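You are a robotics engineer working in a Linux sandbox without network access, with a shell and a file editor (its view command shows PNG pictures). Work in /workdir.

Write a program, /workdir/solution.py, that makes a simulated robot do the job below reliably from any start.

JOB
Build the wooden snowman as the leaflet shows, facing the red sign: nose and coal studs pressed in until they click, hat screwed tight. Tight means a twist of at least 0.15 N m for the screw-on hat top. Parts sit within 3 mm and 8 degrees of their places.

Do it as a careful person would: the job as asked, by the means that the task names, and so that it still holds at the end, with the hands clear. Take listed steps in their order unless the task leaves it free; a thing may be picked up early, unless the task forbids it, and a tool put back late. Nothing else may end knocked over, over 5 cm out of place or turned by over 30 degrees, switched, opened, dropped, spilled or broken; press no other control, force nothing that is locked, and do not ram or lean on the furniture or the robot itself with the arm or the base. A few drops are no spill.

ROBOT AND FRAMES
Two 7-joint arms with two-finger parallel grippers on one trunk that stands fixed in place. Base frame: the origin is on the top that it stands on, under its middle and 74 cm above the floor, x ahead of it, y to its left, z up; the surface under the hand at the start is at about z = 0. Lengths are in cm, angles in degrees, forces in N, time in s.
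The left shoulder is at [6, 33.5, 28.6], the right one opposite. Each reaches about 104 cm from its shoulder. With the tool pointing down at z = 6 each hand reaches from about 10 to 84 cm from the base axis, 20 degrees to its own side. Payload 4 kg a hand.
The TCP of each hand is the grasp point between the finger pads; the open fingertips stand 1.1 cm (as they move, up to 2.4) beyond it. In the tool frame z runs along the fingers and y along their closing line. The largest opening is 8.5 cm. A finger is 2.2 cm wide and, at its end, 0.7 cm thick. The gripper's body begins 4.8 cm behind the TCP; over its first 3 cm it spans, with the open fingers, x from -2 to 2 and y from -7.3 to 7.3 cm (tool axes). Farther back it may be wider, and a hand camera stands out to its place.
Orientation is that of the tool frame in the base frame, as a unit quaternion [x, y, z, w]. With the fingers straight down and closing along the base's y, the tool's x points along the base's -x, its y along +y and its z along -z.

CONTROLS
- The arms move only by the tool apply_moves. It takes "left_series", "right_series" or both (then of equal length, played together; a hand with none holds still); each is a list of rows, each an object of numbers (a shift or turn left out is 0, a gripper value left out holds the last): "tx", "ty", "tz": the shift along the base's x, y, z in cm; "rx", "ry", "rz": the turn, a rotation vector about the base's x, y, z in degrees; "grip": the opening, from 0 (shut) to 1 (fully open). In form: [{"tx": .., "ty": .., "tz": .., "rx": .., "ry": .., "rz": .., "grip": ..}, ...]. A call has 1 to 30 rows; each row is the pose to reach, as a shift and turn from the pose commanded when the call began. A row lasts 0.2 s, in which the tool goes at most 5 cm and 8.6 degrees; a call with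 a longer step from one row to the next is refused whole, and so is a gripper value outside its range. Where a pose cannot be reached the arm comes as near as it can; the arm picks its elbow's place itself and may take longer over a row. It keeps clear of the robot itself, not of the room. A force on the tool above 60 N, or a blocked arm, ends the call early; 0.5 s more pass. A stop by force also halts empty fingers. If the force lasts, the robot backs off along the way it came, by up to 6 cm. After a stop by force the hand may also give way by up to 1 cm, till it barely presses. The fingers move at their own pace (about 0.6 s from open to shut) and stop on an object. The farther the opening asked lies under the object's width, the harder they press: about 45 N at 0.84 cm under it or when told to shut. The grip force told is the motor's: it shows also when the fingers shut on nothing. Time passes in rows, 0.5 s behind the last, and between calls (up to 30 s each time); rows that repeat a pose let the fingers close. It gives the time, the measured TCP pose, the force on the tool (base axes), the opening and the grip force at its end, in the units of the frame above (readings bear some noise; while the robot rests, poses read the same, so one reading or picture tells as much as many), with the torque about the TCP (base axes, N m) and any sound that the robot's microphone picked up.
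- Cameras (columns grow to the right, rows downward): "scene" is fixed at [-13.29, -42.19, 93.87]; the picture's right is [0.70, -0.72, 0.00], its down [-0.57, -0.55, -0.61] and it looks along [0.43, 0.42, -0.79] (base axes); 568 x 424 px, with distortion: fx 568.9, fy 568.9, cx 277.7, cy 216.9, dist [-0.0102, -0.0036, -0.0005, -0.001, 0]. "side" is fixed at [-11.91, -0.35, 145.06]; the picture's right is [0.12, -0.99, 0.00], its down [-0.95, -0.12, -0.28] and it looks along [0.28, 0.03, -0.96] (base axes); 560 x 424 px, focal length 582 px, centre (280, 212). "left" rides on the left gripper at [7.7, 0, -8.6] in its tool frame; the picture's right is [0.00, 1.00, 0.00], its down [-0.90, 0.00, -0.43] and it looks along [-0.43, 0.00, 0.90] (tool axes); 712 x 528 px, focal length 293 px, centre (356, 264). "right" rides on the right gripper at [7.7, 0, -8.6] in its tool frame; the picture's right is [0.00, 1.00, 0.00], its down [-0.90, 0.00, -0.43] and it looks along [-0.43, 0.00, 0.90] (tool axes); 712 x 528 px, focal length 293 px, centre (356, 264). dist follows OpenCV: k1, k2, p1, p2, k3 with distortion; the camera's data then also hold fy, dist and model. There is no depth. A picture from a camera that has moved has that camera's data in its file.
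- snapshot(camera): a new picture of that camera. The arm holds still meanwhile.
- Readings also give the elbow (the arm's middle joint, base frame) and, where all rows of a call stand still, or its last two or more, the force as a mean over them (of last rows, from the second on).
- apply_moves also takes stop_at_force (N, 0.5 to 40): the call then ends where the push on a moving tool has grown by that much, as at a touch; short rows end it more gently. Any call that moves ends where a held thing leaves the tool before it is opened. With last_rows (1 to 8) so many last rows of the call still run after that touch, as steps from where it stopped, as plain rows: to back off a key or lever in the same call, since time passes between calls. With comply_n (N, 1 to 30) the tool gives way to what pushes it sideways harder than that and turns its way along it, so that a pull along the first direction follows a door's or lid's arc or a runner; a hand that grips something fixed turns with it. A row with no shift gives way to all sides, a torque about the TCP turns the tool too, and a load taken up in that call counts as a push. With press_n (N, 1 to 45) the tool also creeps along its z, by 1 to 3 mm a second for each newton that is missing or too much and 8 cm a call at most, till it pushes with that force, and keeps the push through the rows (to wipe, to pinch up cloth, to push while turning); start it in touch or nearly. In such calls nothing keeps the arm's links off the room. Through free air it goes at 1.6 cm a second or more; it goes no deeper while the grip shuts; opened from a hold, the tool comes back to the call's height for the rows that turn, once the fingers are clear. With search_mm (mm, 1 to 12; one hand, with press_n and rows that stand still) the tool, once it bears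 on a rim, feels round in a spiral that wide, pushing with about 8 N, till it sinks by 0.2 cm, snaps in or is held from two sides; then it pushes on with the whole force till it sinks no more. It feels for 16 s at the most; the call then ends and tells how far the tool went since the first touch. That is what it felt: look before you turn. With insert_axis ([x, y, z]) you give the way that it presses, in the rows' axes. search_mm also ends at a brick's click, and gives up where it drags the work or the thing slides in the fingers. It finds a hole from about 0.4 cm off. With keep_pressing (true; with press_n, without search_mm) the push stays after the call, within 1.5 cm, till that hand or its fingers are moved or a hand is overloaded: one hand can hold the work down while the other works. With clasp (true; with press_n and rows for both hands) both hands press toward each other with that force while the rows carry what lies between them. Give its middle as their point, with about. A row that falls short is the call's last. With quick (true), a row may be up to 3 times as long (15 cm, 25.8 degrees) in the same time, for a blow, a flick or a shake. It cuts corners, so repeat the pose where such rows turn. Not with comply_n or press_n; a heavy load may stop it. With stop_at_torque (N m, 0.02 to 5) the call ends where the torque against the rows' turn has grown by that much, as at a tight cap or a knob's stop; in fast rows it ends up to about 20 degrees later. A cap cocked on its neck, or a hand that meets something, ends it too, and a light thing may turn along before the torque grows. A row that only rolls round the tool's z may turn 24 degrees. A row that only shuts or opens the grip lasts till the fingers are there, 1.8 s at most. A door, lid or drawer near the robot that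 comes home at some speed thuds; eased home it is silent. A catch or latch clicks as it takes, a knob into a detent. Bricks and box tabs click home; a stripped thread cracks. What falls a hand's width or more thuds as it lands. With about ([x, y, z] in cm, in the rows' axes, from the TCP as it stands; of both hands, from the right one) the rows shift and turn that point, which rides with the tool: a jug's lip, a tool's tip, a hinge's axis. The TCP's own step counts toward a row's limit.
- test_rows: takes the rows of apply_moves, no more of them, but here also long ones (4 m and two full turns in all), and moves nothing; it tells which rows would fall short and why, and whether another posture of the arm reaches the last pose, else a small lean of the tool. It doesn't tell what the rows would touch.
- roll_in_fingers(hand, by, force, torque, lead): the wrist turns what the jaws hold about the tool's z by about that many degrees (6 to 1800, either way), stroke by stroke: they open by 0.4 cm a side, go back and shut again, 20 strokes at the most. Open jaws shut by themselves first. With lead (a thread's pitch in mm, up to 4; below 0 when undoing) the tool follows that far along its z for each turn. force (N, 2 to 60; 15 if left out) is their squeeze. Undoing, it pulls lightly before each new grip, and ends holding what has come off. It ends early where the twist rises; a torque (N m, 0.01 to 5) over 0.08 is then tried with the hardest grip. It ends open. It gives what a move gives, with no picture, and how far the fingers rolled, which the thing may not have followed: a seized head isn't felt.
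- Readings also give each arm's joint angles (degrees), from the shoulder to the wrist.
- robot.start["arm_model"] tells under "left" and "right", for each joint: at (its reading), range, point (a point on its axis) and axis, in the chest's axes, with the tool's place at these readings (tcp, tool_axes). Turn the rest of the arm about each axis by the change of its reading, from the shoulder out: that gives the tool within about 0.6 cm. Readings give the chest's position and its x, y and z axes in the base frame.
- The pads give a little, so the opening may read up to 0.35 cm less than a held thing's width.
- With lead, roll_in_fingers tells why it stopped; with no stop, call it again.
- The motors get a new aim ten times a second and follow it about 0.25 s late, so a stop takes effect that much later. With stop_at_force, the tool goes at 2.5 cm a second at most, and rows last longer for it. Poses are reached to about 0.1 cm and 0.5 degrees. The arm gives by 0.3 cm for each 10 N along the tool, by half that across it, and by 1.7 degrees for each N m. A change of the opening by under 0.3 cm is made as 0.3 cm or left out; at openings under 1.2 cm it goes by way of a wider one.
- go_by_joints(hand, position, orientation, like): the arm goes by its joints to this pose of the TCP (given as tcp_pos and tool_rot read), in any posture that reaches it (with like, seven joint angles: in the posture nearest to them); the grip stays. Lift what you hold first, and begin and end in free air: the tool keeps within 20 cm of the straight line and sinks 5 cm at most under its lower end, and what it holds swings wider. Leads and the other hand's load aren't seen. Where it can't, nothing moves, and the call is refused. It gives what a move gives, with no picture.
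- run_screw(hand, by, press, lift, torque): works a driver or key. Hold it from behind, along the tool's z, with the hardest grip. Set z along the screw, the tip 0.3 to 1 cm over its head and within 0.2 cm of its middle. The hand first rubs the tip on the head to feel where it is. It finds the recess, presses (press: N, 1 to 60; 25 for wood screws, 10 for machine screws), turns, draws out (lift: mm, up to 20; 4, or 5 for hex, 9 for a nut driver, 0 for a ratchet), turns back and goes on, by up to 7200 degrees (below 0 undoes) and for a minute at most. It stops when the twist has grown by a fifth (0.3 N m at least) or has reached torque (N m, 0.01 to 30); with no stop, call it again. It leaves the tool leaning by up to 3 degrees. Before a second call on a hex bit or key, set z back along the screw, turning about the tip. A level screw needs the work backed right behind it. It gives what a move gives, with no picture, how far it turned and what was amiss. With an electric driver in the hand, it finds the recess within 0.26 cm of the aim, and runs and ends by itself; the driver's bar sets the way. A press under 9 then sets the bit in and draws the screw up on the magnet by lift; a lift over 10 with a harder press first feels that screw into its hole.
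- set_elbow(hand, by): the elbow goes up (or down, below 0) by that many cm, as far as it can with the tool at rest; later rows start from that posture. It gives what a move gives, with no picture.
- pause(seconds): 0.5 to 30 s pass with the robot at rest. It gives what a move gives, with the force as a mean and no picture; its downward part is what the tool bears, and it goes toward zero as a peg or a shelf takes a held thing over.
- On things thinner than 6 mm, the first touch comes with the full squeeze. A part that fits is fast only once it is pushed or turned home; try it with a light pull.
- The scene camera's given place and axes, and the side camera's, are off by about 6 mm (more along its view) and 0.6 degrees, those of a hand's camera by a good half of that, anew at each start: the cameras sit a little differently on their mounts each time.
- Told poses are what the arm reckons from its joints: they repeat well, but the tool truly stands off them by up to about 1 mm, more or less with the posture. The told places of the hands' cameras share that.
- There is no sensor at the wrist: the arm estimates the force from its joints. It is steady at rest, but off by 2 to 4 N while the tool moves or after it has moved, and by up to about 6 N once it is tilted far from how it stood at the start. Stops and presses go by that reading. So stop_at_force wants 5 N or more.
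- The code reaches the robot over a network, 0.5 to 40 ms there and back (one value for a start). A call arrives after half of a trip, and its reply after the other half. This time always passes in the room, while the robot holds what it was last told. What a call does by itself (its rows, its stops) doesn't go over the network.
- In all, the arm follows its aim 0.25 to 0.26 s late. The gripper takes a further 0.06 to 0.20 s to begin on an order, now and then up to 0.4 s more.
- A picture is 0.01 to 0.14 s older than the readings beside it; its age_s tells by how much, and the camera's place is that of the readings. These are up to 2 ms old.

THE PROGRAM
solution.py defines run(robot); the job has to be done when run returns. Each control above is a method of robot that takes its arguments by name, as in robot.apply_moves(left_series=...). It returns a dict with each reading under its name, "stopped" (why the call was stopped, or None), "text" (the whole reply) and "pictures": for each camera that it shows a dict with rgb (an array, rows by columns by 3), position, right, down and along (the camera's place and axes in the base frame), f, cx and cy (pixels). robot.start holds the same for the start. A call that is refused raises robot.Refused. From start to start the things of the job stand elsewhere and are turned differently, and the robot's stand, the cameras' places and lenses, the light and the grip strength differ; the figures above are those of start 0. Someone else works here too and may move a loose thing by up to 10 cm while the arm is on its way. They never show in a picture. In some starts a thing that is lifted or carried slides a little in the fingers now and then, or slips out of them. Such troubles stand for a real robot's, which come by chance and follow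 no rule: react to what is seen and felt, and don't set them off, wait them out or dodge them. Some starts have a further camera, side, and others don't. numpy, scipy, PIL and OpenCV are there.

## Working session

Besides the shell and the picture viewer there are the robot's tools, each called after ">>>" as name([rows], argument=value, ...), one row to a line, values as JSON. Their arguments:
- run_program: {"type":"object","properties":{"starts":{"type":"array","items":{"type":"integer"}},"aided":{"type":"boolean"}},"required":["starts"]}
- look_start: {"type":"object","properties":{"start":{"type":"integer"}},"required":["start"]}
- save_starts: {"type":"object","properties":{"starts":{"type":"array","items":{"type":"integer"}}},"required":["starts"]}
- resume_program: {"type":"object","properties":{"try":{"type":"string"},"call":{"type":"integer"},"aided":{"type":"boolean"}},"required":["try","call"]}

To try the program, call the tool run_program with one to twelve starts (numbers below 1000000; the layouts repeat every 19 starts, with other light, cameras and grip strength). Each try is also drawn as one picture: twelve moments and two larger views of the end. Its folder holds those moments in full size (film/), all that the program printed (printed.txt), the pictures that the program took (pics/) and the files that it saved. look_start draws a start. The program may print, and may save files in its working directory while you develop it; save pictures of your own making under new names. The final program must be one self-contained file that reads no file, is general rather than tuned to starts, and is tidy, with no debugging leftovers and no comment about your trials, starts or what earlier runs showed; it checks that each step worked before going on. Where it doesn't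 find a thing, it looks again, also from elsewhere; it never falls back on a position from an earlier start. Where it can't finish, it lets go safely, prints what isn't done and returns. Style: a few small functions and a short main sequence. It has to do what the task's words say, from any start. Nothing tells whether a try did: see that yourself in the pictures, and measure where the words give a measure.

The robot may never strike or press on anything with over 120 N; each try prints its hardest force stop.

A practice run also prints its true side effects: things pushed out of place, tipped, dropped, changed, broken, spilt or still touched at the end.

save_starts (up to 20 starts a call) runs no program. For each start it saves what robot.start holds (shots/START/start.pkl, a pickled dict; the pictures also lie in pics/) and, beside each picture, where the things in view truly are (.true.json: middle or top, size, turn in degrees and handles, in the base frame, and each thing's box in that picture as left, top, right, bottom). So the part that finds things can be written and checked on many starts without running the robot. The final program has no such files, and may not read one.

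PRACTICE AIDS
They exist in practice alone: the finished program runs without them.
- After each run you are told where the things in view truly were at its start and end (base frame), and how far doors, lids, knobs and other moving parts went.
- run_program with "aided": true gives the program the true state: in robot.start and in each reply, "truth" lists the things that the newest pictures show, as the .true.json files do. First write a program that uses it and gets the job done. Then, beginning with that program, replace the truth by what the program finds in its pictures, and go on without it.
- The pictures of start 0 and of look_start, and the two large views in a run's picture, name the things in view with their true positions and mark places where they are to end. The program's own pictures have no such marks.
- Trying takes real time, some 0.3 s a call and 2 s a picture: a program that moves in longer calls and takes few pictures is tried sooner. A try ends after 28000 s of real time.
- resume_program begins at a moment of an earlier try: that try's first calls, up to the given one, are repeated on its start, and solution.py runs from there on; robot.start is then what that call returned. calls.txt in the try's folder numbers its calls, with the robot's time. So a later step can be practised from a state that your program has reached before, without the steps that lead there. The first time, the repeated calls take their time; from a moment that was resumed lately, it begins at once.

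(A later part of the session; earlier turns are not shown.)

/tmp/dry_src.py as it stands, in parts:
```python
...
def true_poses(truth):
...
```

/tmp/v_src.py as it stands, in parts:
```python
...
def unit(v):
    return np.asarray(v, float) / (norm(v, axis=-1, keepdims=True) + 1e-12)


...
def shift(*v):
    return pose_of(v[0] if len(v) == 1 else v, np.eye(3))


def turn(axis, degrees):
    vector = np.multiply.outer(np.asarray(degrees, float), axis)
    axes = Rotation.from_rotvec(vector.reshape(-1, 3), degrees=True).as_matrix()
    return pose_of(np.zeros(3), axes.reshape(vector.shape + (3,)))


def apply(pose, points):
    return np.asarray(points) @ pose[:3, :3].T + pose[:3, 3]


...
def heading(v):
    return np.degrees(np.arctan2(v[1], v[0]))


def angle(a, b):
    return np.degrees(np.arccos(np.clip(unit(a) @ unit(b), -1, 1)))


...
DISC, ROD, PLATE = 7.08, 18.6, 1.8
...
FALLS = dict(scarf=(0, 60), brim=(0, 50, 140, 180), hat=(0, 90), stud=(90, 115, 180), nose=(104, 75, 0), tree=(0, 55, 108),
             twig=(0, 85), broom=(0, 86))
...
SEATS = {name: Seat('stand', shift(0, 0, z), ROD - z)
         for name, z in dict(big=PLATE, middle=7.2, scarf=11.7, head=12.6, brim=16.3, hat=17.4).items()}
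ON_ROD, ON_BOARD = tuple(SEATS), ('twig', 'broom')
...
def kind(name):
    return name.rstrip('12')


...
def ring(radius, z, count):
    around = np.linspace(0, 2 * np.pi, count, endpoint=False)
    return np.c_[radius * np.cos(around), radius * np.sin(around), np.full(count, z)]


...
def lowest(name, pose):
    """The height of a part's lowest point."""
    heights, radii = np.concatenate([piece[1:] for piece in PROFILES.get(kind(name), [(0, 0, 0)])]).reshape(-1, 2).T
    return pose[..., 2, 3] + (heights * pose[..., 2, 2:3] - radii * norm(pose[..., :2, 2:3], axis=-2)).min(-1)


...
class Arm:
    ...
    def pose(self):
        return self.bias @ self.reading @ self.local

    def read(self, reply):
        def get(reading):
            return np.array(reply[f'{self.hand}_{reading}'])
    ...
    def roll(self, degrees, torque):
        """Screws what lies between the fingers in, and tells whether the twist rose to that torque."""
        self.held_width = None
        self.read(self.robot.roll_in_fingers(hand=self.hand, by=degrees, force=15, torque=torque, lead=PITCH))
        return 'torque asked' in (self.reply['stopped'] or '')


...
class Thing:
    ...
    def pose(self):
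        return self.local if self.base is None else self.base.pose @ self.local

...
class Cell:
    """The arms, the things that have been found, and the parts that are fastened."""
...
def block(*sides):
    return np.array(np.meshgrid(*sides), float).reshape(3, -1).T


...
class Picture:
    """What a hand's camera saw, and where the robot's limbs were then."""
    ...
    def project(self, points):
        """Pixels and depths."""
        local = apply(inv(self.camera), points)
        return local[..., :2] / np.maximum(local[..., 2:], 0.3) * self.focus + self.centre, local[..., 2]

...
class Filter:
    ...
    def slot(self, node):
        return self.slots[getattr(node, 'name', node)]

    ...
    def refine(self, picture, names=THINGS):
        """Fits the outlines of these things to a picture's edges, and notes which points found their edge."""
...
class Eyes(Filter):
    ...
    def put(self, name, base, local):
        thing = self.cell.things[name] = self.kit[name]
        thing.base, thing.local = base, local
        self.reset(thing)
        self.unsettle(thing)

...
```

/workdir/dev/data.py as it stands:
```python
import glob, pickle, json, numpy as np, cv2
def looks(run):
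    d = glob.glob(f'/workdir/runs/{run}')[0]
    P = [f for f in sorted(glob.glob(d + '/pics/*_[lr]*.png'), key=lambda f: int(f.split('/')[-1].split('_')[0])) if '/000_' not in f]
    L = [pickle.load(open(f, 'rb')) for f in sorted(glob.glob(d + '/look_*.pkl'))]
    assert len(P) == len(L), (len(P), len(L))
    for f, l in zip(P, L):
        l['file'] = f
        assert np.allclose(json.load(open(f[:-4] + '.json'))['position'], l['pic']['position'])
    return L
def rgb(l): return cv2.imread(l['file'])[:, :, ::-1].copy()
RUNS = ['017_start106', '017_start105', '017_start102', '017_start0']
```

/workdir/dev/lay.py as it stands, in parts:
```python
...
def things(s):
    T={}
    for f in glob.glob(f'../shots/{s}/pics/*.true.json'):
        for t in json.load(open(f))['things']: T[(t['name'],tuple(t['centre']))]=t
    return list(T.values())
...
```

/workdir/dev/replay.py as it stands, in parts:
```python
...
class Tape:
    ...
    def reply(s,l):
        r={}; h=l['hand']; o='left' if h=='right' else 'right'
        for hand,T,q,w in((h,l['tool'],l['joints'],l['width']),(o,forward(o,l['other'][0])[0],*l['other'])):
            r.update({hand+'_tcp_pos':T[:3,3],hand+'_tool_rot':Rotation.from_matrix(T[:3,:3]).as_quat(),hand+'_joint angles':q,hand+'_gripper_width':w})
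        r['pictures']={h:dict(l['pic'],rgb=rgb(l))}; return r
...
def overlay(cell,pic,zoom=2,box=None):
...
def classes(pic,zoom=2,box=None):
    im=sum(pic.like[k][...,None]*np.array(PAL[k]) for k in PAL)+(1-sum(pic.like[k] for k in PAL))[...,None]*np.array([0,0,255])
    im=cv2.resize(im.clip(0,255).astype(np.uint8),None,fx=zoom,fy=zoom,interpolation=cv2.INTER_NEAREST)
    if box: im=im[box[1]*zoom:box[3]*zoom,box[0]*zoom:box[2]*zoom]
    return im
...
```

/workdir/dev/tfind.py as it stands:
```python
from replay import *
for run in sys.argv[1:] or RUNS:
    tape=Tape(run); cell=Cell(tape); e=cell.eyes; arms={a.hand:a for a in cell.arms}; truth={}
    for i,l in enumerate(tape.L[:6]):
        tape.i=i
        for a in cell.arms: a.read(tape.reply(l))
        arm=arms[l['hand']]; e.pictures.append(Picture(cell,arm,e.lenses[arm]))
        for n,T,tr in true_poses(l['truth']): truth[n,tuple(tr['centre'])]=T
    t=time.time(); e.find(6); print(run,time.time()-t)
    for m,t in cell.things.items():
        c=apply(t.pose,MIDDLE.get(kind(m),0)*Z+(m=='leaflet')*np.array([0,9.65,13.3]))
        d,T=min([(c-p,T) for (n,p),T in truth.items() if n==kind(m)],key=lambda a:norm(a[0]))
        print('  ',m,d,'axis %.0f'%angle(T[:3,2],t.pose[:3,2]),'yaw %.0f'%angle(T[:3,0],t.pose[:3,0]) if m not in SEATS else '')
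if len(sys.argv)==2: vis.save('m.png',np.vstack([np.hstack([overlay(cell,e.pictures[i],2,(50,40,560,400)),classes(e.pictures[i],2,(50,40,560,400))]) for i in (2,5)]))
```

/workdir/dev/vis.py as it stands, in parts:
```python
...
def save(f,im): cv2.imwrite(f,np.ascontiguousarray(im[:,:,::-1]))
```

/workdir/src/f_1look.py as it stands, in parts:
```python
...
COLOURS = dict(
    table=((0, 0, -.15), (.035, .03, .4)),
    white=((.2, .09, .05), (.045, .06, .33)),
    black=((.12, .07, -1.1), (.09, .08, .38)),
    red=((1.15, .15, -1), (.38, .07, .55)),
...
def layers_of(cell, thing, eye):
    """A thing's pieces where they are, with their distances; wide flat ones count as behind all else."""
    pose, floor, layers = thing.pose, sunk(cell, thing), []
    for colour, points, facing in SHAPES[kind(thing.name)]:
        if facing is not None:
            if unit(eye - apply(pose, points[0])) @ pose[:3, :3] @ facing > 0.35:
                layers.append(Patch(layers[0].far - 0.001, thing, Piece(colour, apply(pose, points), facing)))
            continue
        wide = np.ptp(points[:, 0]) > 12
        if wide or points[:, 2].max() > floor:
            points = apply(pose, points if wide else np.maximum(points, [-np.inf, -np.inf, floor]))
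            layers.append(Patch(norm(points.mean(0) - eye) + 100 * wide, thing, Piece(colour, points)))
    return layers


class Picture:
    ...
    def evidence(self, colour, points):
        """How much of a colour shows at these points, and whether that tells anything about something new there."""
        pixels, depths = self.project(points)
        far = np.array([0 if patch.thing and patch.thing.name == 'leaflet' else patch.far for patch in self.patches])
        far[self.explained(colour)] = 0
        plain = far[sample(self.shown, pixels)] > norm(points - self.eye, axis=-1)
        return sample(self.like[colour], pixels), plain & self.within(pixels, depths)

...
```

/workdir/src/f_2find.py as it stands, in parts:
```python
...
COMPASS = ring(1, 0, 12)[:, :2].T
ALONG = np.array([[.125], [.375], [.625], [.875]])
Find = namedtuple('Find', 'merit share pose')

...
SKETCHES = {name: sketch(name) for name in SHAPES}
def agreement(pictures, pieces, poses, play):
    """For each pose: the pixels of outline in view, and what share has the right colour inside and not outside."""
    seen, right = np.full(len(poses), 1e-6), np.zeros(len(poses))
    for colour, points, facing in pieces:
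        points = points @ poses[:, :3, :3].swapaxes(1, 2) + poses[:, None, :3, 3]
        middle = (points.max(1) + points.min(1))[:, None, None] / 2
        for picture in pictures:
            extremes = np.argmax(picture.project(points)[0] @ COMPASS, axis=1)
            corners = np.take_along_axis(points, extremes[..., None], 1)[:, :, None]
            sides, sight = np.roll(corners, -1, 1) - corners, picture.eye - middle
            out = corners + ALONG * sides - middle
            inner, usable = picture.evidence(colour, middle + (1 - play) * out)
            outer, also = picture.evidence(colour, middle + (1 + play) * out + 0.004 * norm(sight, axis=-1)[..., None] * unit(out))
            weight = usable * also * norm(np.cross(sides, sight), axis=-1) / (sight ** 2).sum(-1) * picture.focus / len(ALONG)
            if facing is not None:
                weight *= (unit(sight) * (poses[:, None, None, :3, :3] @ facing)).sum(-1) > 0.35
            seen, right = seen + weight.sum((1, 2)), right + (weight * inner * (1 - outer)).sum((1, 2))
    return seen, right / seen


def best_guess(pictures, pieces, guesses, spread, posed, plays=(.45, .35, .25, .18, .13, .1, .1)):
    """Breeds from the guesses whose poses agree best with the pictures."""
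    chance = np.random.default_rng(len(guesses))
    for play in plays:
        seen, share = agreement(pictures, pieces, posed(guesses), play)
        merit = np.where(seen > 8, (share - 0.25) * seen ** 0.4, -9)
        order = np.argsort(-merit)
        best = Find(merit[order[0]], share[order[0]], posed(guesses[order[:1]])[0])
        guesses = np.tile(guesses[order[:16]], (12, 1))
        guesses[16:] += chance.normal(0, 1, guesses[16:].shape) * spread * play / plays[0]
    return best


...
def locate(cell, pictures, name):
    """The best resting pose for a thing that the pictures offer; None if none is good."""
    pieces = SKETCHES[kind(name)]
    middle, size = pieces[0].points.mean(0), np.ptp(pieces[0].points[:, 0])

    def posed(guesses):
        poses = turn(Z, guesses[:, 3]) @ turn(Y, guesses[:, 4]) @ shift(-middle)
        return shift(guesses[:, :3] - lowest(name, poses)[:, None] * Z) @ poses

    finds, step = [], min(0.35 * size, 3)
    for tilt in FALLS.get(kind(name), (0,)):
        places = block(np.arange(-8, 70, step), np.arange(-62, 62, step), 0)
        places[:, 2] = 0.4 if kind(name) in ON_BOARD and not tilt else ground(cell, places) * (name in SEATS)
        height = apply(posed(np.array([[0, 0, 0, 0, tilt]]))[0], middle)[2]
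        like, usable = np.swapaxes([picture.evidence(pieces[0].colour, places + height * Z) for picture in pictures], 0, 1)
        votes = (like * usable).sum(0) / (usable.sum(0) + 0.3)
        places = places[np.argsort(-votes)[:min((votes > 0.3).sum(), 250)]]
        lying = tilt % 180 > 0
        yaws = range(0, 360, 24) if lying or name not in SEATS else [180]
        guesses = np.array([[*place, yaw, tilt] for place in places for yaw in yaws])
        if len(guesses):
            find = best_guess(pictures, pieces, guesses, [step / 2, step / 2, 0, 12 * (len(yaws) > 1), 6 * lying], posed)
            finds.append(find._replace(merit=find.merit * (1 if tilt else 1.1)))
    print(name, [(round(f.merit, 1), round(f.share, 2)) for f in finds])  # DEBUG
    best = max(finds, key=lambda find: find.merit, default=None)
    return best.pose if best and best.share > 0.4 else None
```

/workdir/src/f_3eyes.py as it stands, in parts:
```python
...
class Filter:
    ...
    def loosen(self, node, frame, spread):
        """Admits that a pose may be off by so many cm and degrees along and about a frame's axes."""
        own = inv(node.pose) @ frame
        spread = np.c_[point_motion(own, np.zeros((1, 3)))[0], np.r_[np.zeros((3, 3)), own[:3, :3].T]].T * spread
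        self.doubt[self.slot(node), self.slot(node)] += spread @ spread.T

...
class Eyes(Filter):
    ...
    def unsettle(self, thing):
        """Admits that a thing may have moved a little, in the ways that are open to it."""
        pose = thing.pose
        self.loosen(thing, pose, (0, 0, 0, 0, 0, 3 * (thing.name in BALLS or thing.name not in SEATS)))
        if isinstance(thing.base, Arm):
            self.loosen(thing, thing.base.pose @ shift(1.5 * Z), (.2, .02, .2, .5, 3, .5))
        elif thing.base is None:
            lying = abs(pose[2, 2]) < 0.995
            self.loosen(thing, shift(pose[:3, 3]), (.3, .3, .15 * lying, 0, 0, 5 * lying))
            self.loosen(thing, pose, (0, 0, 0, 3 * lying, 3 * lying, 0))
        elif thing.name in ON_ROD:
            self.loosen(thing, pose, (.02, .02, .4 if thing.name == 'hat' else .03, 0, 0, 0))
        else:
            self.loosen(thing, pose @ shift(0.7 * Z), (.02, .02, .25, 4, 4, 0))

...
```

View /workdir/dev/m.png

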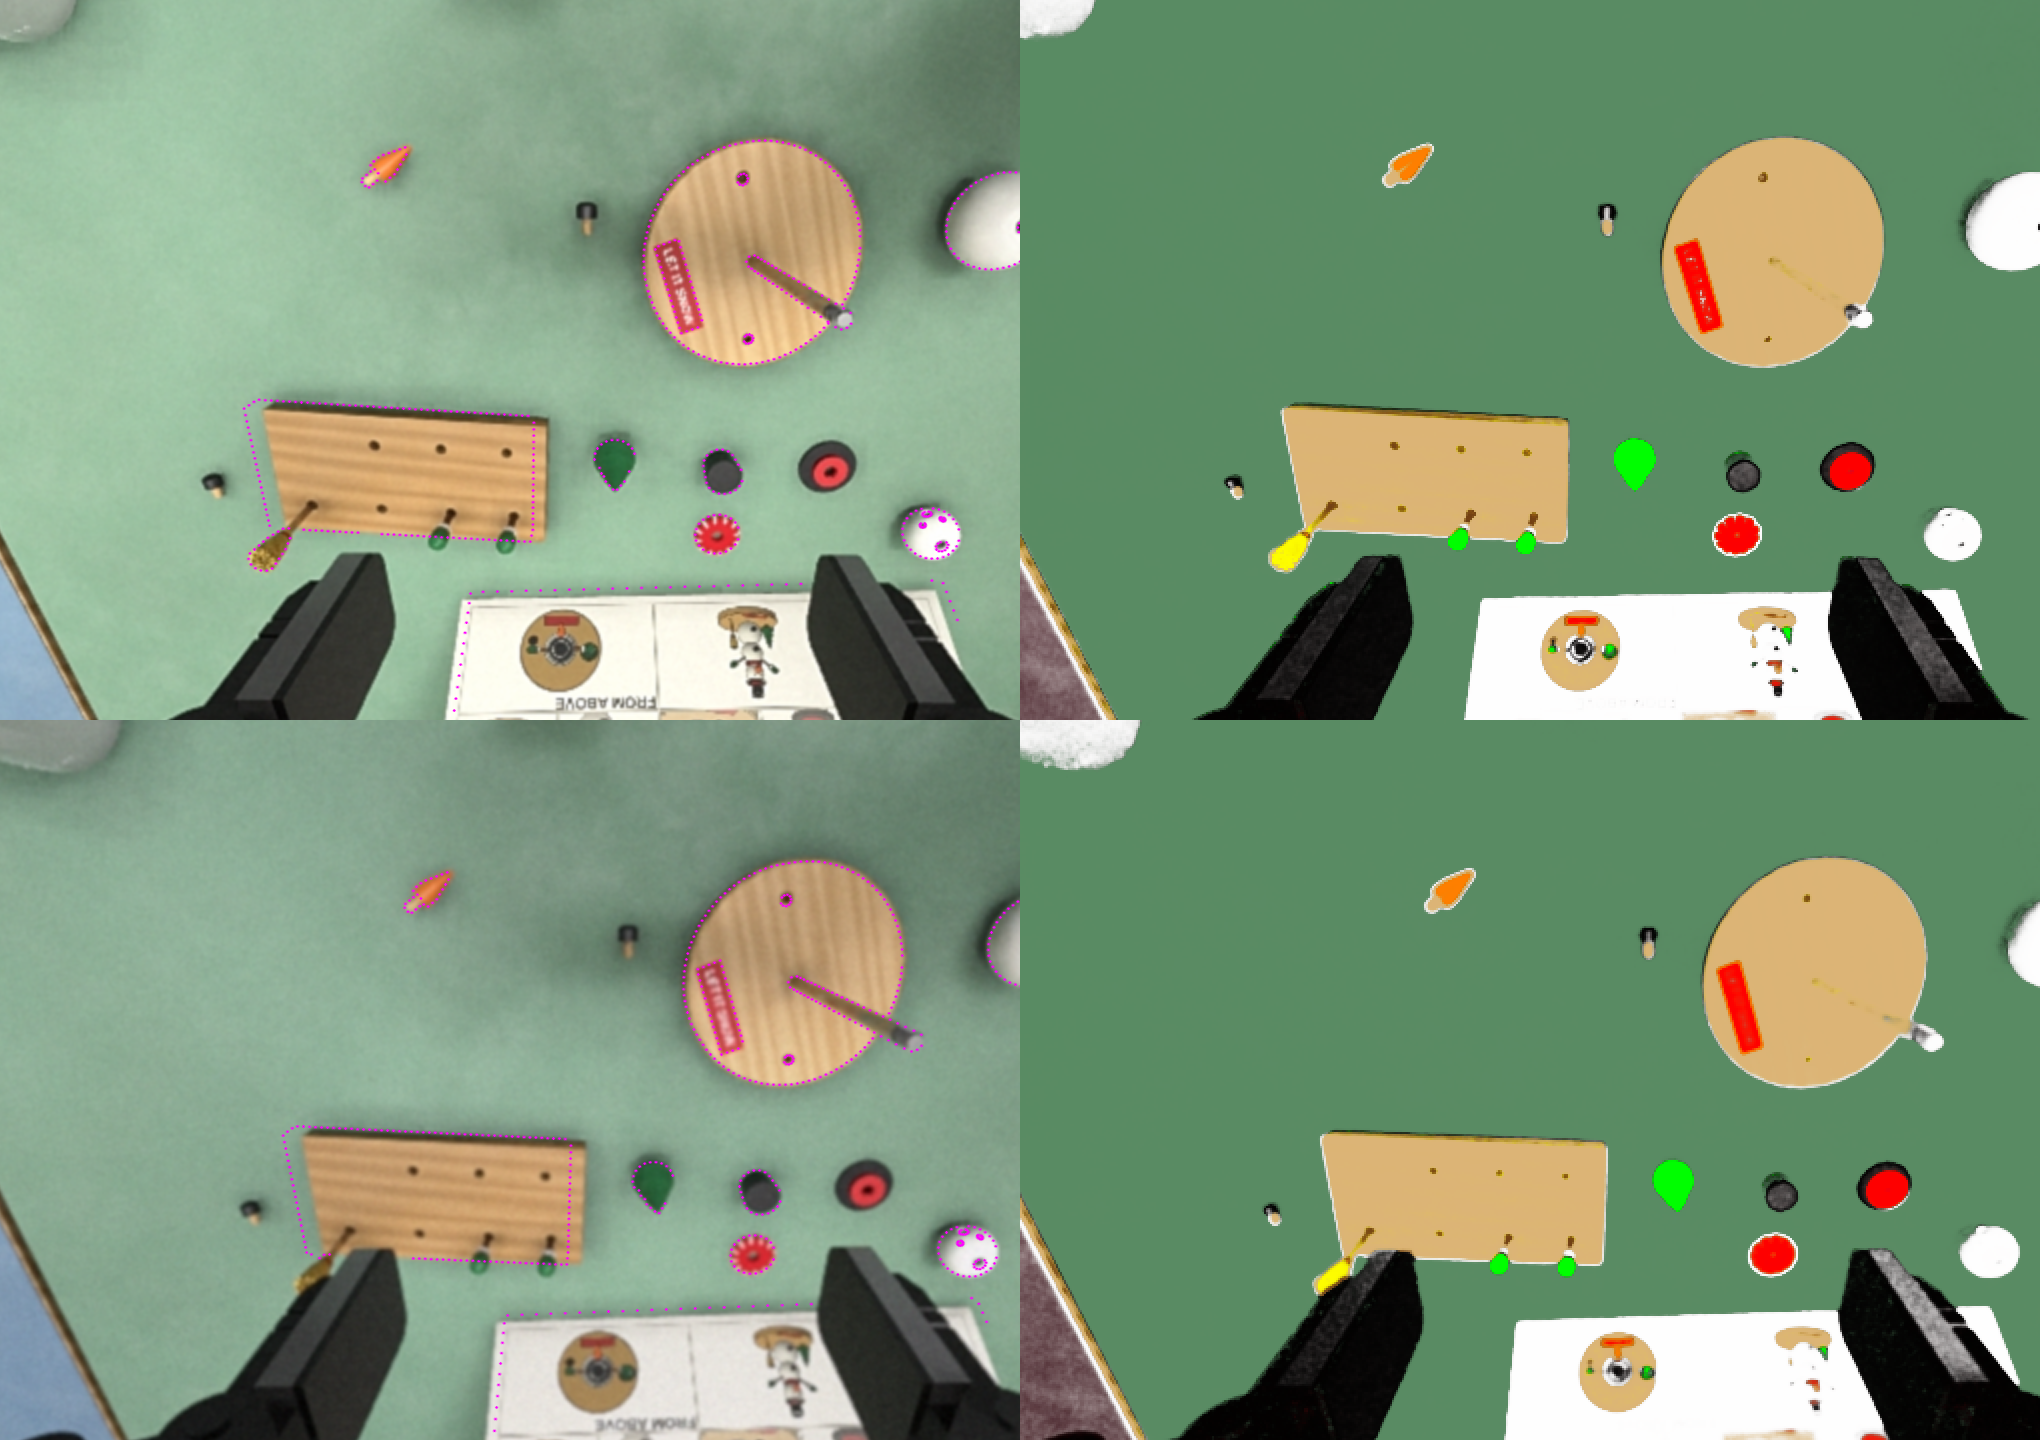

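```bash
cd /workdir/dev; export OMP_NUM_THREADS=1; python - <<'E'
p='/workdir/src/f_2find.py'; s=open(p).read()
a=s.index("            corners = np.take_along_axis"); b=s.index("            if facing is not None")
s=s[:a]+"""            corners = np.take_along_axis(points, extremes[..., None], 1)[:, :, None]
            sides, sight = np.roll(corners, -1, 1) - corners, picture.eye - middle
            scale, out = picture.focus / norm(sight, axis=-1), np.cross(unit(sight), sides)
            rim, weight, out = corners + ALONG * sides, norm(out, axis=-1) * scale / len(ALONG), unit(out)
            room = ((corners - middle) * out).sum(-1)
            margin = play * np.minimum(room, 3) + 1.2 / scale
            inner, usable = picture.evidence(colour, rim - np.minimum(margin, room)[..., None] * out)
            outer, also = picture.evidence(colour, rim + margin[..., None] * out)
            weight = weight * usable * also
"""+s[b:]
s=s.replace("""        like, usable = np.swapaxes([picture.evidence(pieces[0].colour, places + height * Z) for picture in pictures], 0, 1)
""","""        colour = 'red' if name == 'brim' and not tilt else pieces[0].colour
        like, usable = np.swapaxes([picture.evidence(colour, places + height * Z) for picture in pictures], 0, 1)
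""")
s=s.replace("ALONG = np.array([[.125], [.375], [.625], [.875]])","ALONG = np.array([[.17], [.5], [.83]])")
s=s.replace("(.45, .35, .25, .18, .13, .1, .1)","(.45, .32, .22, .15, .1, .07, .05)")
s=s.replace("""            find = best_guess(pictures, pieces, guesses,""","""            floor = [-np.inf, -np.inf, PLATE - 0.4 if kind(name) in ON_BOARD and not tilt else -np.inf]
            shown = [piece._replace(points=np.maximum(piece.points, floor)) for piece in pieces]
            find = best_guess(pictures, shown, guesses,""")
s=s.replace("print(name, [(round(f.merit, 1), round(f.share, 2)) for f in finds])","print(name, ['%.1f/%.2f' % f[:2] for f in finds], end=' ')")
open(p,'w').write(s)
p='/workdir/src/f_1look.py'; s=open(p).read()
s=s.replace("table=((0, 0, -.15), (.035, .03, .4))","table=((0, 0, -.05), (.04, .035, .28))").replace("black=((.12, .07, -1.1), (.09, .08, .38))","black=((.09, .06, -1.15), (.1, .08, .35))")
open(p,'w').write(s)
p='/workdir/src/f_3eyes.py'; s=open(p).read()
s=s.replace("""            self.loosen(thing, shift(pose[:3, 3]), (.3, .3, .15 * lying, 0, 0, 5 * lying))""","""            slack = 0.3 if thing.name in SEATS else 0.7
            self.loosen(thing, shift(pose[:3, 3]), (slack, slack, .15 * lying, 0, 0, 5 * lying))""")
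open(p,'w').write(s)
s=open('tfind.py').read()
s=s.replace("print('  ',m,d,'axis %.0f'%angle(T[:3,2],t.pose[:3,2]),'yaw %.0f'%angle(T[:3,0],t.pose[:3,0]) if m not in SEATS else '')","print('  ',m,d,'ax%.0f'%angle(T[:3,2],t.pose[:3,2]),'yaw%.0f'%angle(T[:3,0],t.pose[:3,0]) if m not in SEATS else '',end='')\n    print()")
open('tfind.py','w').write(s)
E
python tfind.py
```

```text
stand ['4.8/0.47'] board ['9.9/0.74'] leaflet ['7.1/0.84'] big ['7.3/0.84'] middle ['6.5/0.82'] head ['6.7/0.88'] brim ['3.4/0.51', '1.3/0.72', '-0.4/0.22', '0.9/0.48'] scarf ['7.8/0.94', '3.9/0.62'] hat ['5.8/0.76', '3.8/0.62'] tree ['6.2/0.73', '2.4/0.46', '2.5/0.47'] broom ['4.0/0.81', '0.7/0.34'] twig1 ['4.4/0.63', '0.4/0.29'] twig2 ['4.1/0.61', '0.2/0.27'] nose ['5.0/0.84', '4.8/0.83', '1.3/0.39'] stud1 ['4.4/0.74', '4.2/0.71', '1.6/0.43'] stud2 ['2.9/0.64', '2.9/0.64', '1.2/0.42'] 017_start106 23.570664405822754
   stand [-0.03 -0.09 -0.  ] ax0 yaw0   board [-0.02  0.09 -0.  ] ax0 yaw0   leaflet [  2.9  -31.09  -0.  ] ax0 yaw177   big [-0.04 -0.05 -0.  ] ax0    middle [-0.1  -0.04 -0.05] ax0    head [-0.09 -0.06 -0.05] ax0    brim [-0.03 -0.01 -0.05] ax0    scarf [-0.13 -0.01 -0.05] ax0    hat [-0.05 -0.02  0.  ] ax0    tree [-0.1  -0.04 -0.05] ax0    broom [-0.15  0.07  0.  ] ax0    twig1 [-0.07  0.04 -0.05] ax0    twig2 [-0.05  0.05 -0.05] ax0    nose [ 0.08 -0.04  0.32] ax4    stud1 [ 0.01 -0.01  0.03] ax1    stud2 [ 0.02  0.09 -0.01] ax3 
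stand ['6.7/0.56'] board ['12.1/0.80'] leaflet ['13.1/0.82'] big ['7.5/0.85'] middle ['7.1/0.86'] head ['7.0/0.88'] brim ['3.0/0.46', '1.0/0.41', '0.2/0.28', '0.3/0.30'] scarf ['6.5/0.95', '4.4/0.77'] hat ['0.4/0.34', '1.3/0.52'] tree ['5.4/0.73', '2.5/0.49', '2.5/0.48'] broom ['4.4/0.73', '0.4/0.30'] twig1 ['4.3/0.59', '-0.0/0.25'] twig2 ['4.2/0.59', '-0.1/0.24'] nose ['3.8/0.78', '3.8/0.78', '0.5/0.33'] stud1 ['4.0/0.73', '3.9/0.72', '1.9/0.49'] stud2 ['3.6/0.66', '3.5/0.65', '0.8/0.34'] 017_start105 23.10323405265808
   stand [-0.05 -0.03 -0.  ] ax0 yaw0   board [-0.02 -1.23 -0.  ] ax0 yaw0   leaflet [ 0.26  0.15 -0.  ] ax0 yaw0   big [-0.16 -0.04 -0.  ] ax0    middle [-0.14 -0.02 -0.05] ax0    head [-0.15 -0.05 -0.05] ax0    brim [ 0.08 -0.06 -0.05] ax0    scarf [-0.05 -0.06 -0.05] ax0    hat [51.75 45.52  0.31] ax92    tree [ 0.11  0.02 -0.05] ax0    broom [0.09 0.15 0.  ] ax0    twig1 [ 0.07  0.03 -0.05] ax0    twig2 [ 0.05  0.05 -0.05] ax0    nose [0.14 0.2  0.01] ax3    stud1 [-0.08 -0.01  0.12] ax12    stud2 [-0.04 -0.01 -0.  ] ax3 
stand ['6.1/0.54'] board ['9.1/0.70'] leaflet ['12.2/0.84'] big ['7.6/0.84'] middle ['6.6/0.82'] head ['7.0/0.89'] brim ['3.3/0.48', '0.7/0.44', '0.6/0.41', '0.3/0.32'] scarf ['7.7/0.93', '3.6/0.59'] hat ['0.8/0.42', '1.0/0.49'] tree ['5.7/0.72', '3.8/0.60', '2.8/0.50'] broom ['3.7/0.70', '0.3/0.28'] twig1 ['3.7/0.58', '0.3/0.28'] twig2 ['3.0/0.53', '-0.5/0.20'] nose ['5.6/0.83', '4.8/0.75', '0.6/0.31'] stud1 ['3.8/0.67', '3.4/0.63', '0.5/0.36'] stud2 ['0.9/0.44', '0.8/0.41', '0.5/0.36'] 017_start102 25.11115026473999
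   stand [-0.14  0.1  -0.  ] ax0 yaw0   board [ 0. -0. -0.] ax0 yaw1   leaflet [ 0.32 -0.08 -0.  ] ax0 yaw0   big [-0.14  0.1  -0.  ] ax0    middle [-0.15  0.08 -0.05] ax0    head [-0.15 -0.01 -0.05] ax0    brim [-0.05 -0.02 -0.05] ax0    scarf [-0.1   0.06 -0.05] ax0    hat [-22.25 -25.35   0.23] ax90    tree [-0.13  0.08 -0.05] ax0    broom [-0.01  0.08  0.  ] ax0    twig1 [-0.06  0.11 -0.05] ax0    twig2 [ 0.    0.07 -0.05] ax0    nose [-0.01 -0.09  0.03] ax1    stud1 [-0.02  0.08 -0.07] ax1    stud2 [-27.19 -44.13  -0.02] ax131 
stand ['5.5/0.53'] board ['9.9/0.74'] leaflet ['13.1/0.95'] big ['6.4/0.73'] middle ['6.9/0.83'] head ['6.4/0.84'] brim ['2.3/0.42', '0.6/0.43', '0.5/0.37', '0.4/0.35'] scarf ['6.6/0.94', '4.2/0.71'] hat ['4.3/0.66', '3.1/0.57'] tree ['5.3/0.69', '3.7/0.60', '2.0/0.42'] broom ['3.8/0.71', '1.1/0.39'] twig1 ['4.2/0.60', '0.2/0.27'] twig2 ['3.6/0.61', '-0.1/0.25'] nose ['4.7/0.77', '4.4/0.72', '0.6/0.32'] stud1 ['3.5/0.64', '3.0/0.59', '1.1/0.38'] stud2 ['0.7/0.47', '0.7/0.47', '0.5/0.42'] 017_start0 20.67896580696106
   stand [ 0.16  0.06 -0.  ] ax0 yaw0   board [ 0.01  0.05 -0.  ] ax0 yaw180   leaflet [ 0.45 -0.08 -0.  ] ax0 yaw0   big [-0.03 -0.02 -0.  ] ax0    middle [-0.04 -0.01 -0.05] ax0    head [-0.09 -0.02 -0.05] ax0    brim [ 0.03 -0.04 -0.05] ax0    scarf [-0.09 -0.07 -0.05] ax0    hat [0.02 0.   0.  ] ax0    tree [ 0.02  0.   -0.05] ax0    broom [0.  0.1 0. ] ax0    twig1 [ 0.07  0.04 -0.05] ax0    twig2 [ 0.08  0.06 -0.05] ax0    nose [ 0.01 -0.07  0.08] ax0    stud1 [ 0.03  0.05 -0.03] ax1    stud2 [-52.98  -1.82   0.19] ax67 
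```

```bash
cd /workdir/dev; export OMP_NUM_THREADS=1; python - <<'E'
p='/workdir/src/f_2find.py'; s=open(p).read()
s=s[:s.index("def best_guess")].replace("np.minimum(room, 3)","np.minimum(room, 6)")+'''def best_guess(pictures, pieces, guesses, spread, posed):
    """Breeds from the guesses whose poses agree best with the pictures, with ever less play."""
    chance = np.random.default_rng(len(guesses))
    for play in np.geomspace(0.45, 0.09, 10):
        seen, share = agreement(pictures, pieces, posed(guesses), play)
        merit = (share - 0.25) * seen ** 0.4
        order = np.argsort(-merit)
        best = Find(merit[order[0]], posed(guesses[order[:1]])[0])
        guesses = np.tile(guesses[np.resize(order, 16)], (10, 1))
        guesses[16:] += chance.normal(0, 2 * play, guesses[16:].shape) * spread
    return best


def ground(cell, places):
    """The height of what a thing would rest on there."""
    level = np.zeros(len(places))
    if 'stand' in cell.things:
        level[norm(places[:, :2] - cell.things['stand'].pose[:2, 3], axis=1) < DISC] = PLATE
    if 'board' in cell.things:
        level[(abs(apply(inv(cell.things['board'].pose), places)[:, :2]) < [10.5, 5.2]).all(1)] = PLATE
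    return level


def blobs(pictures, colour, points, size):
    """The indices of the points where the pictures show that colour, but not all round it."""
    def vote(places):
        like, usable = np.swapaxes([picture.evidence(colour, places) for picture in pictures], 0, 1)
        return (like * usable).sum(0) / (usable.sum(0) + 0.3)
    votes = vote(points)
    likely = np.flatnonzero(votes > 0.3)
    votes = votes[likely] - vote(points[likely, None] + ring(0.9 * size, 0, 6)).mean(1)
    return likely[np.argsort(-votes)[:min((votes > 0.2).sum(), 100)]]


def resting(cell, pictures, name, tilt):
    """The best pose that the pictures offer for a thing that rests at about that tilt."""
    standing_in = kind(name) in ON_BOARD and not tilt
    floor = [-np.inf, -np.inf, PLATE - 0.4 if standing_in else 0]
    pieces = [piece._replace(points=np.maximum(piece.points, floor)) for piece in SKETCHES[kind(name)]]
    colour, points, _ = pieces[name == 'brim' and not tilt]
    middle, size = points.mean(0), np.ptp(pieces[0].points[:, 0])

    def posed(guesses):
        poses = turn(Z, guesses[:, 3]) @ turn(Y, guesses[:, 4]) @ shift(-middle)
        return shift(guesses[:, :3] - lowest(name, poses)[:, None] * Z) @ poses

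    step = min(0.3 * size, 3)
    places = block(np.arange(-8, 70, step), np.arange(-62, 62, step), 0)
    places[:, 2] = 0.4 if standing_in else ground(cell, places) * (name in SEATS)
    places = places[blobs(pictures, colour, places + apply(posed(np.array([[0, 0, 0, 0, tilt]]))[0], middle), size)]
    lying = tilt % 180 > 0
    yaws = range(-120, -59, 10) if name == 'leaflet' else range(0, 360, 20) if lying or name not in SEATS else [180]
    guesses = np.array([[*place, yaw, tilt] for place in places for yaw in yaws])
    if not len(guesses):
        return Find(0, None)
    find = best_guess(pictures, pieces, guesses, [step / 2, step / 2, 0, 10 * (len(yaws) > 1), 4 * lying], posed)
    return find._replace(merit=find.merit * (1.1 if tilt == FALLS.get(kind(name), [0])[0] else 1))


def locate(cell, pictures, name):
    """Where a thing rests; None if the pictures offer nothing good."""
    finds = [resting(cell, pictures, name, tilt) for tilt in FALLS.get(kind(name), [0])]
    print(name, *['%.1f' % f.merit for f in finds], end=' | ')  # DEBUG
    best = max(finds, key=lambda find: find.merit)
    return best.pose if best.merit > 1.5 else None
'''
s=s.replace("'merit share pose'","'merit pose'")
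open(p,'w').write(s)
s=open('tfind.py').read()
s=s.replace("        print('  ',m,d,","        if norm(d)>.2 or angle(T[:3,2],t.pose[:3,2])>4: print('  ',m,d,")
open('tfind.py','w').write(s)
E
python tfind.py
```

```text
stand 9.9 | board 12.8 | leaflet 13.1 | big 9.1 | middle 7.8 | head 7.5 | brim 3.6 -0.1 -0.3 -0.6 | scarf 8.0 3.8 | hat 5.8 4.2 | tree 6.4 3.1 2.8 | broom 4.1 0.2 | twig1 4.5 0.5 | twig2 4.2 0.3 | nose 5.6 4.8 1.2 | stud1 5.0 4.4 1.7 | stud2 3.5 2.9 1.4 | 017_start106 17.776071071624756
   board [-0.11 -1.23 -0.  ] ax0 yaw180   leaflet [ 0.5   0.02 -0.  ] ax0 yaw0   nose [ 0.08 -0.05  0.3 ] ax4 
stand 12.0 | board 14.6 | leaflet 14.9 | big 8.9 | middle 7.0 | head 2.5 | brim 3.4 1.6 0.4 0.5 | scarf 6.7 5.0 | hat 0.3 1.6 | tree 5.7 3.1 2.9 | broom 4.7 0.8 | twig1 4.4 0.2 | twig2 4.4 0.2 | nose 4.2 3.8 0.5 | stud1 4.5 4.1 2.0 | stud2 4.1 3.6 0.9 | 017_start105 16.733281135559082
   board [-0.02 -1.26 -0.  ] ax0 yaw180   leaflet [ 0.2   1.16 -0.  ] ax0 yaw0   middle [ 2.7  -8.62 -0.05] ax0    head [-2.99  8.82 -0.05] ax0    hat [51.49 45.43  0.36] ax79    nose [0.12 0.19 0.03] ax1    stud1 [-0.07 -0.03 -0.04] ax5 
stand 11.5 | board 13.3 | leaflet 14.1 | big 9.2 | middle 6.2 | head 2.7 | brim 3.4 1.3 1.2 1.4 | scarf 8.0 3.9 | hat 0.9 1.2 | tree 5.6 4.1 3.0 | broom 4.6 1.0 | twig1 3.5 0.4 | twig2 3.1 -0.1 | nose 6.4 5.4 0.8 | stud1 4.3 3.8 1.4 | stud2 3.8 3.2 0.6 | 017_start102 20.265536308288574
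   board [ 0.12 -0.16 -0.  ] ax0 yaw1   leaflet [ 0.39  0.   -0.  ] ax0 yaw0   middle [-7.47 -1.3  -0.05] ax0    head [ 7.78  2.17 -0.05] ax0 
stand 9.1 | board 12.1 | leaflet 13.2 | big 8.5 | middle 8.1 | head 7.4 | brim 2.8 0.2 -0.1 0.6 | scarf 6.8 4.5 | hat 4.3 3.5 | tree 5.7 4.1 2.5 | broom 4.4 1.2 | twig1 4.3 0.4 | twig2 3.7 0.4 | nose 5.4 4.9 0.7 | stud1 4.1 3.5 1.3 | stud2 2.3 1.8 0.5 | 017_start0 19.89545488357544
   leaflet [ 0.41 -0.1  -0.  ] ax0 yaw0   stud2 [ 0.07  0.04 -0.02] ax11 
```

```bash
cd /workdir/dev; export OMP_NUM_THREADS=1; cat > t.py <<'E'
from replay import *
tape=Tape(RUNS[0]); cell=Cell(tape); e=cell.eyes; arms={a.hand:a for a in cell.arms}; truth={}
for i,l in enumerate(tape.L[:6]):
    tape.i=i
    for a in cell.arms: a.read(tape.reply(l))
    arm=arms[l['hand']]; e.pictures.append(Picture(cell,arm,e.lenses[arm]))
ims=[]
for n in('stand','board'):
    e.put(n,None,locate(cell,e.pictures,n)); t=cell.things[n]; print(t.pose[:3,3],heading(t.pose[:,0]))
    for p in e.pictures:
        e.refine(p,[n]); print(t.pose[:3,3],heading(t.pose[:,0]),np.sqrt(np.diag(e.doubt)[e.slot(t)]),np.mean(e.matches.get(n,[0])),len(e.matches.get(n,[])))
        if n=='board': ims.append(overlay(cell,p,1))
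vis.save('m.png',np.vstack([np.hstack(ims[:3]),np.hstack(ims[3:])]))
E
python t.py
```

```text
stand 9.9 | [22.38 11.04  0.  ] -68.9168824805128
[22.6  11.28  0.  ] -70.02620582059937 [0.32 0.32 0.   0.   0.   0.45] 0.6502057613168725 243
[22.42 11.49  0.  ] -70.20692484986895 [0.12 0.16 0.   0.   0.   0.38] 0.774869109947644 191
[22.56 11.37  0.  ] -69.99835826706577 [0.08 0.08 0.   0.   0.   0.24] 0.7887323943661971 213
[22.55 11.38  0.  ] -69.9739650886821 [0.08 0.08 0.   0.   0.   0.22] 0.9302325581395349 43
[22.54 11.32  0.  ] -69.97671160346367 [0.07 0.07 0.   0.   0.   0.17] 0.7543859649122807 228
[22.54 11.28  0.  ] -69.97442865869424 [0.06 0.06 0.   0.   0.   0.15] 0.7285067873303167 221
board 12.6 | [ 39.21 -13.91   0.  ] -93.26155859219466
[ 39.02 -13.41   0.  ] -93.38136595417559 [0.16 0.16 0.   0.   0.   0.19] 0.9065420560747663 107
[ 39.01 -13.41   0.  ] -93.38393893435435 [0.16 0.14 0.   0.   0.   0.19] 1.0 4
[ 39.   -13.43   0.  ] -93.39969633578937 [0.11 0.12 0.   0.   0.   0.16] 0.8549618320610687 131
[ 39.05 -13.36   0.  ] -93.32233926501543 [0.08 0.07 0.   0.   0.   0.1 ] 0.9 150
[ 39.06 -13.37   0.  ] -93.31264058921857 [0.06 0.06 0.   0.   0.   0.1 ] 0.8367346938775511 98
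[ 39.08 -13.38   0.  ] -93.29815198289312 [0.06 0.06 0.   0.   0.   0.1 ] 0.9572649572649573 117
```

View /workdir/dev/m.png

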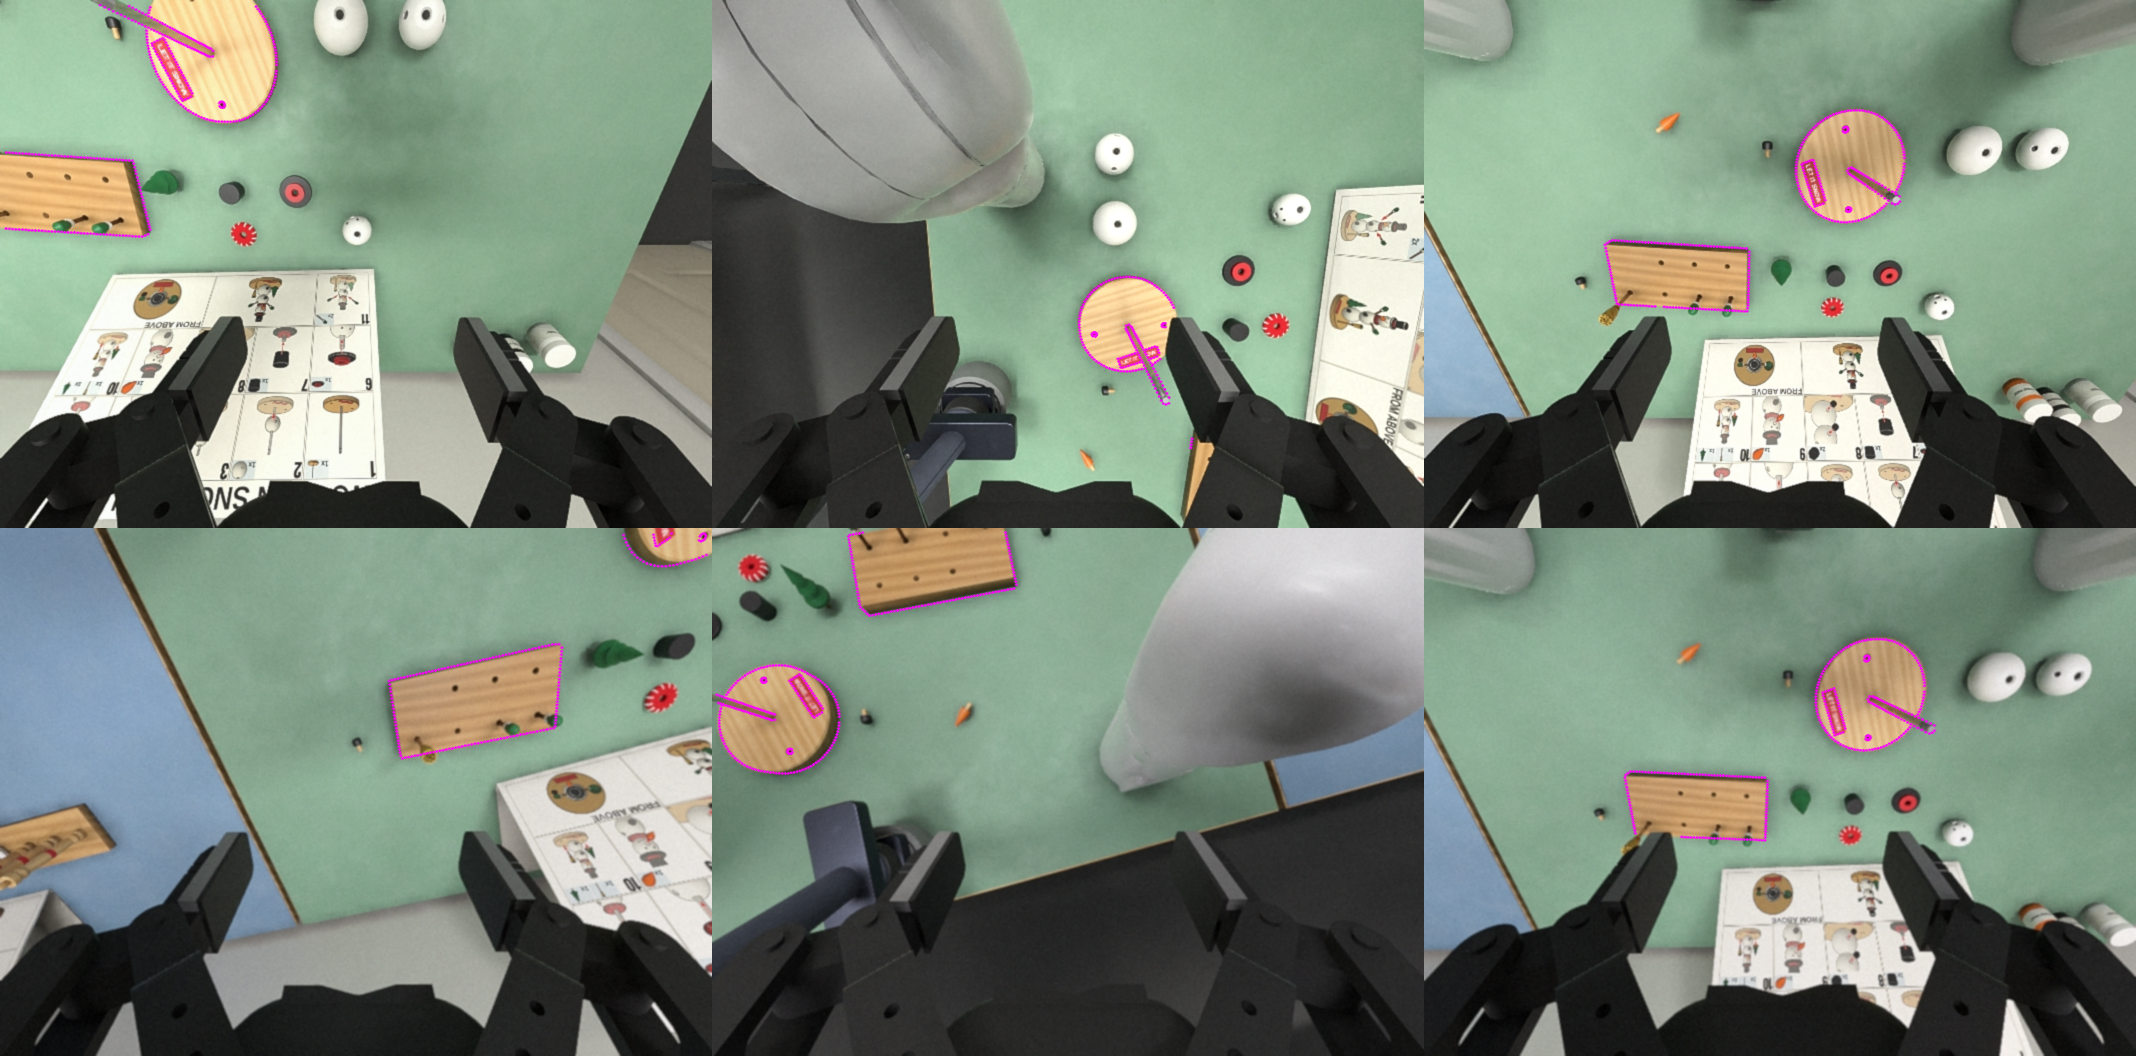

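```bash
cd /workdir/dev; export OMP_NUM_THREADS=1; cat > t.py <<'E'
from replay import *
rows=[]
for run in RUNS[1:]:
  tape=Tape(run); cell=Cell(tape); e=cell.eyes; arms={a.hand:a for a in cell.arms}
  pics=[]
  for i,l in enumerate(tape.L[:6]):
    tape.i=i
    for a in cell.arms: a.read(tape.reply(l))
    arm=arms[l['hand']]; pics.append(Picture(cell,arm,e.lenses[arm]))
  A=[];B=[]
  for nm in('hat','stud'):
   T=[T for l in tape.L[:6] for n,T,tr in true_poses(l['truth']) if n==nm][-1]
   for p in pics:
    c=p.project(apply(T,Z))[0].astype(int)
    if not(20<c[0]<690 and 20<c[1]<500): A.append(np.zeros((160,160,3),np.uint8)); B.append(A[-1]); continue
    box=(c[0]-20,c[1]-20,c[0]+20,c[1]+20); A.append(overlay(cell,p,4,box)); B.append(classes(p,4,box))
  rows+=[np.hstack(A),np.hstack(B)]
vis.save('m.png',np.vstack(rows))
E
python t.py
```

```text
(no output)
```

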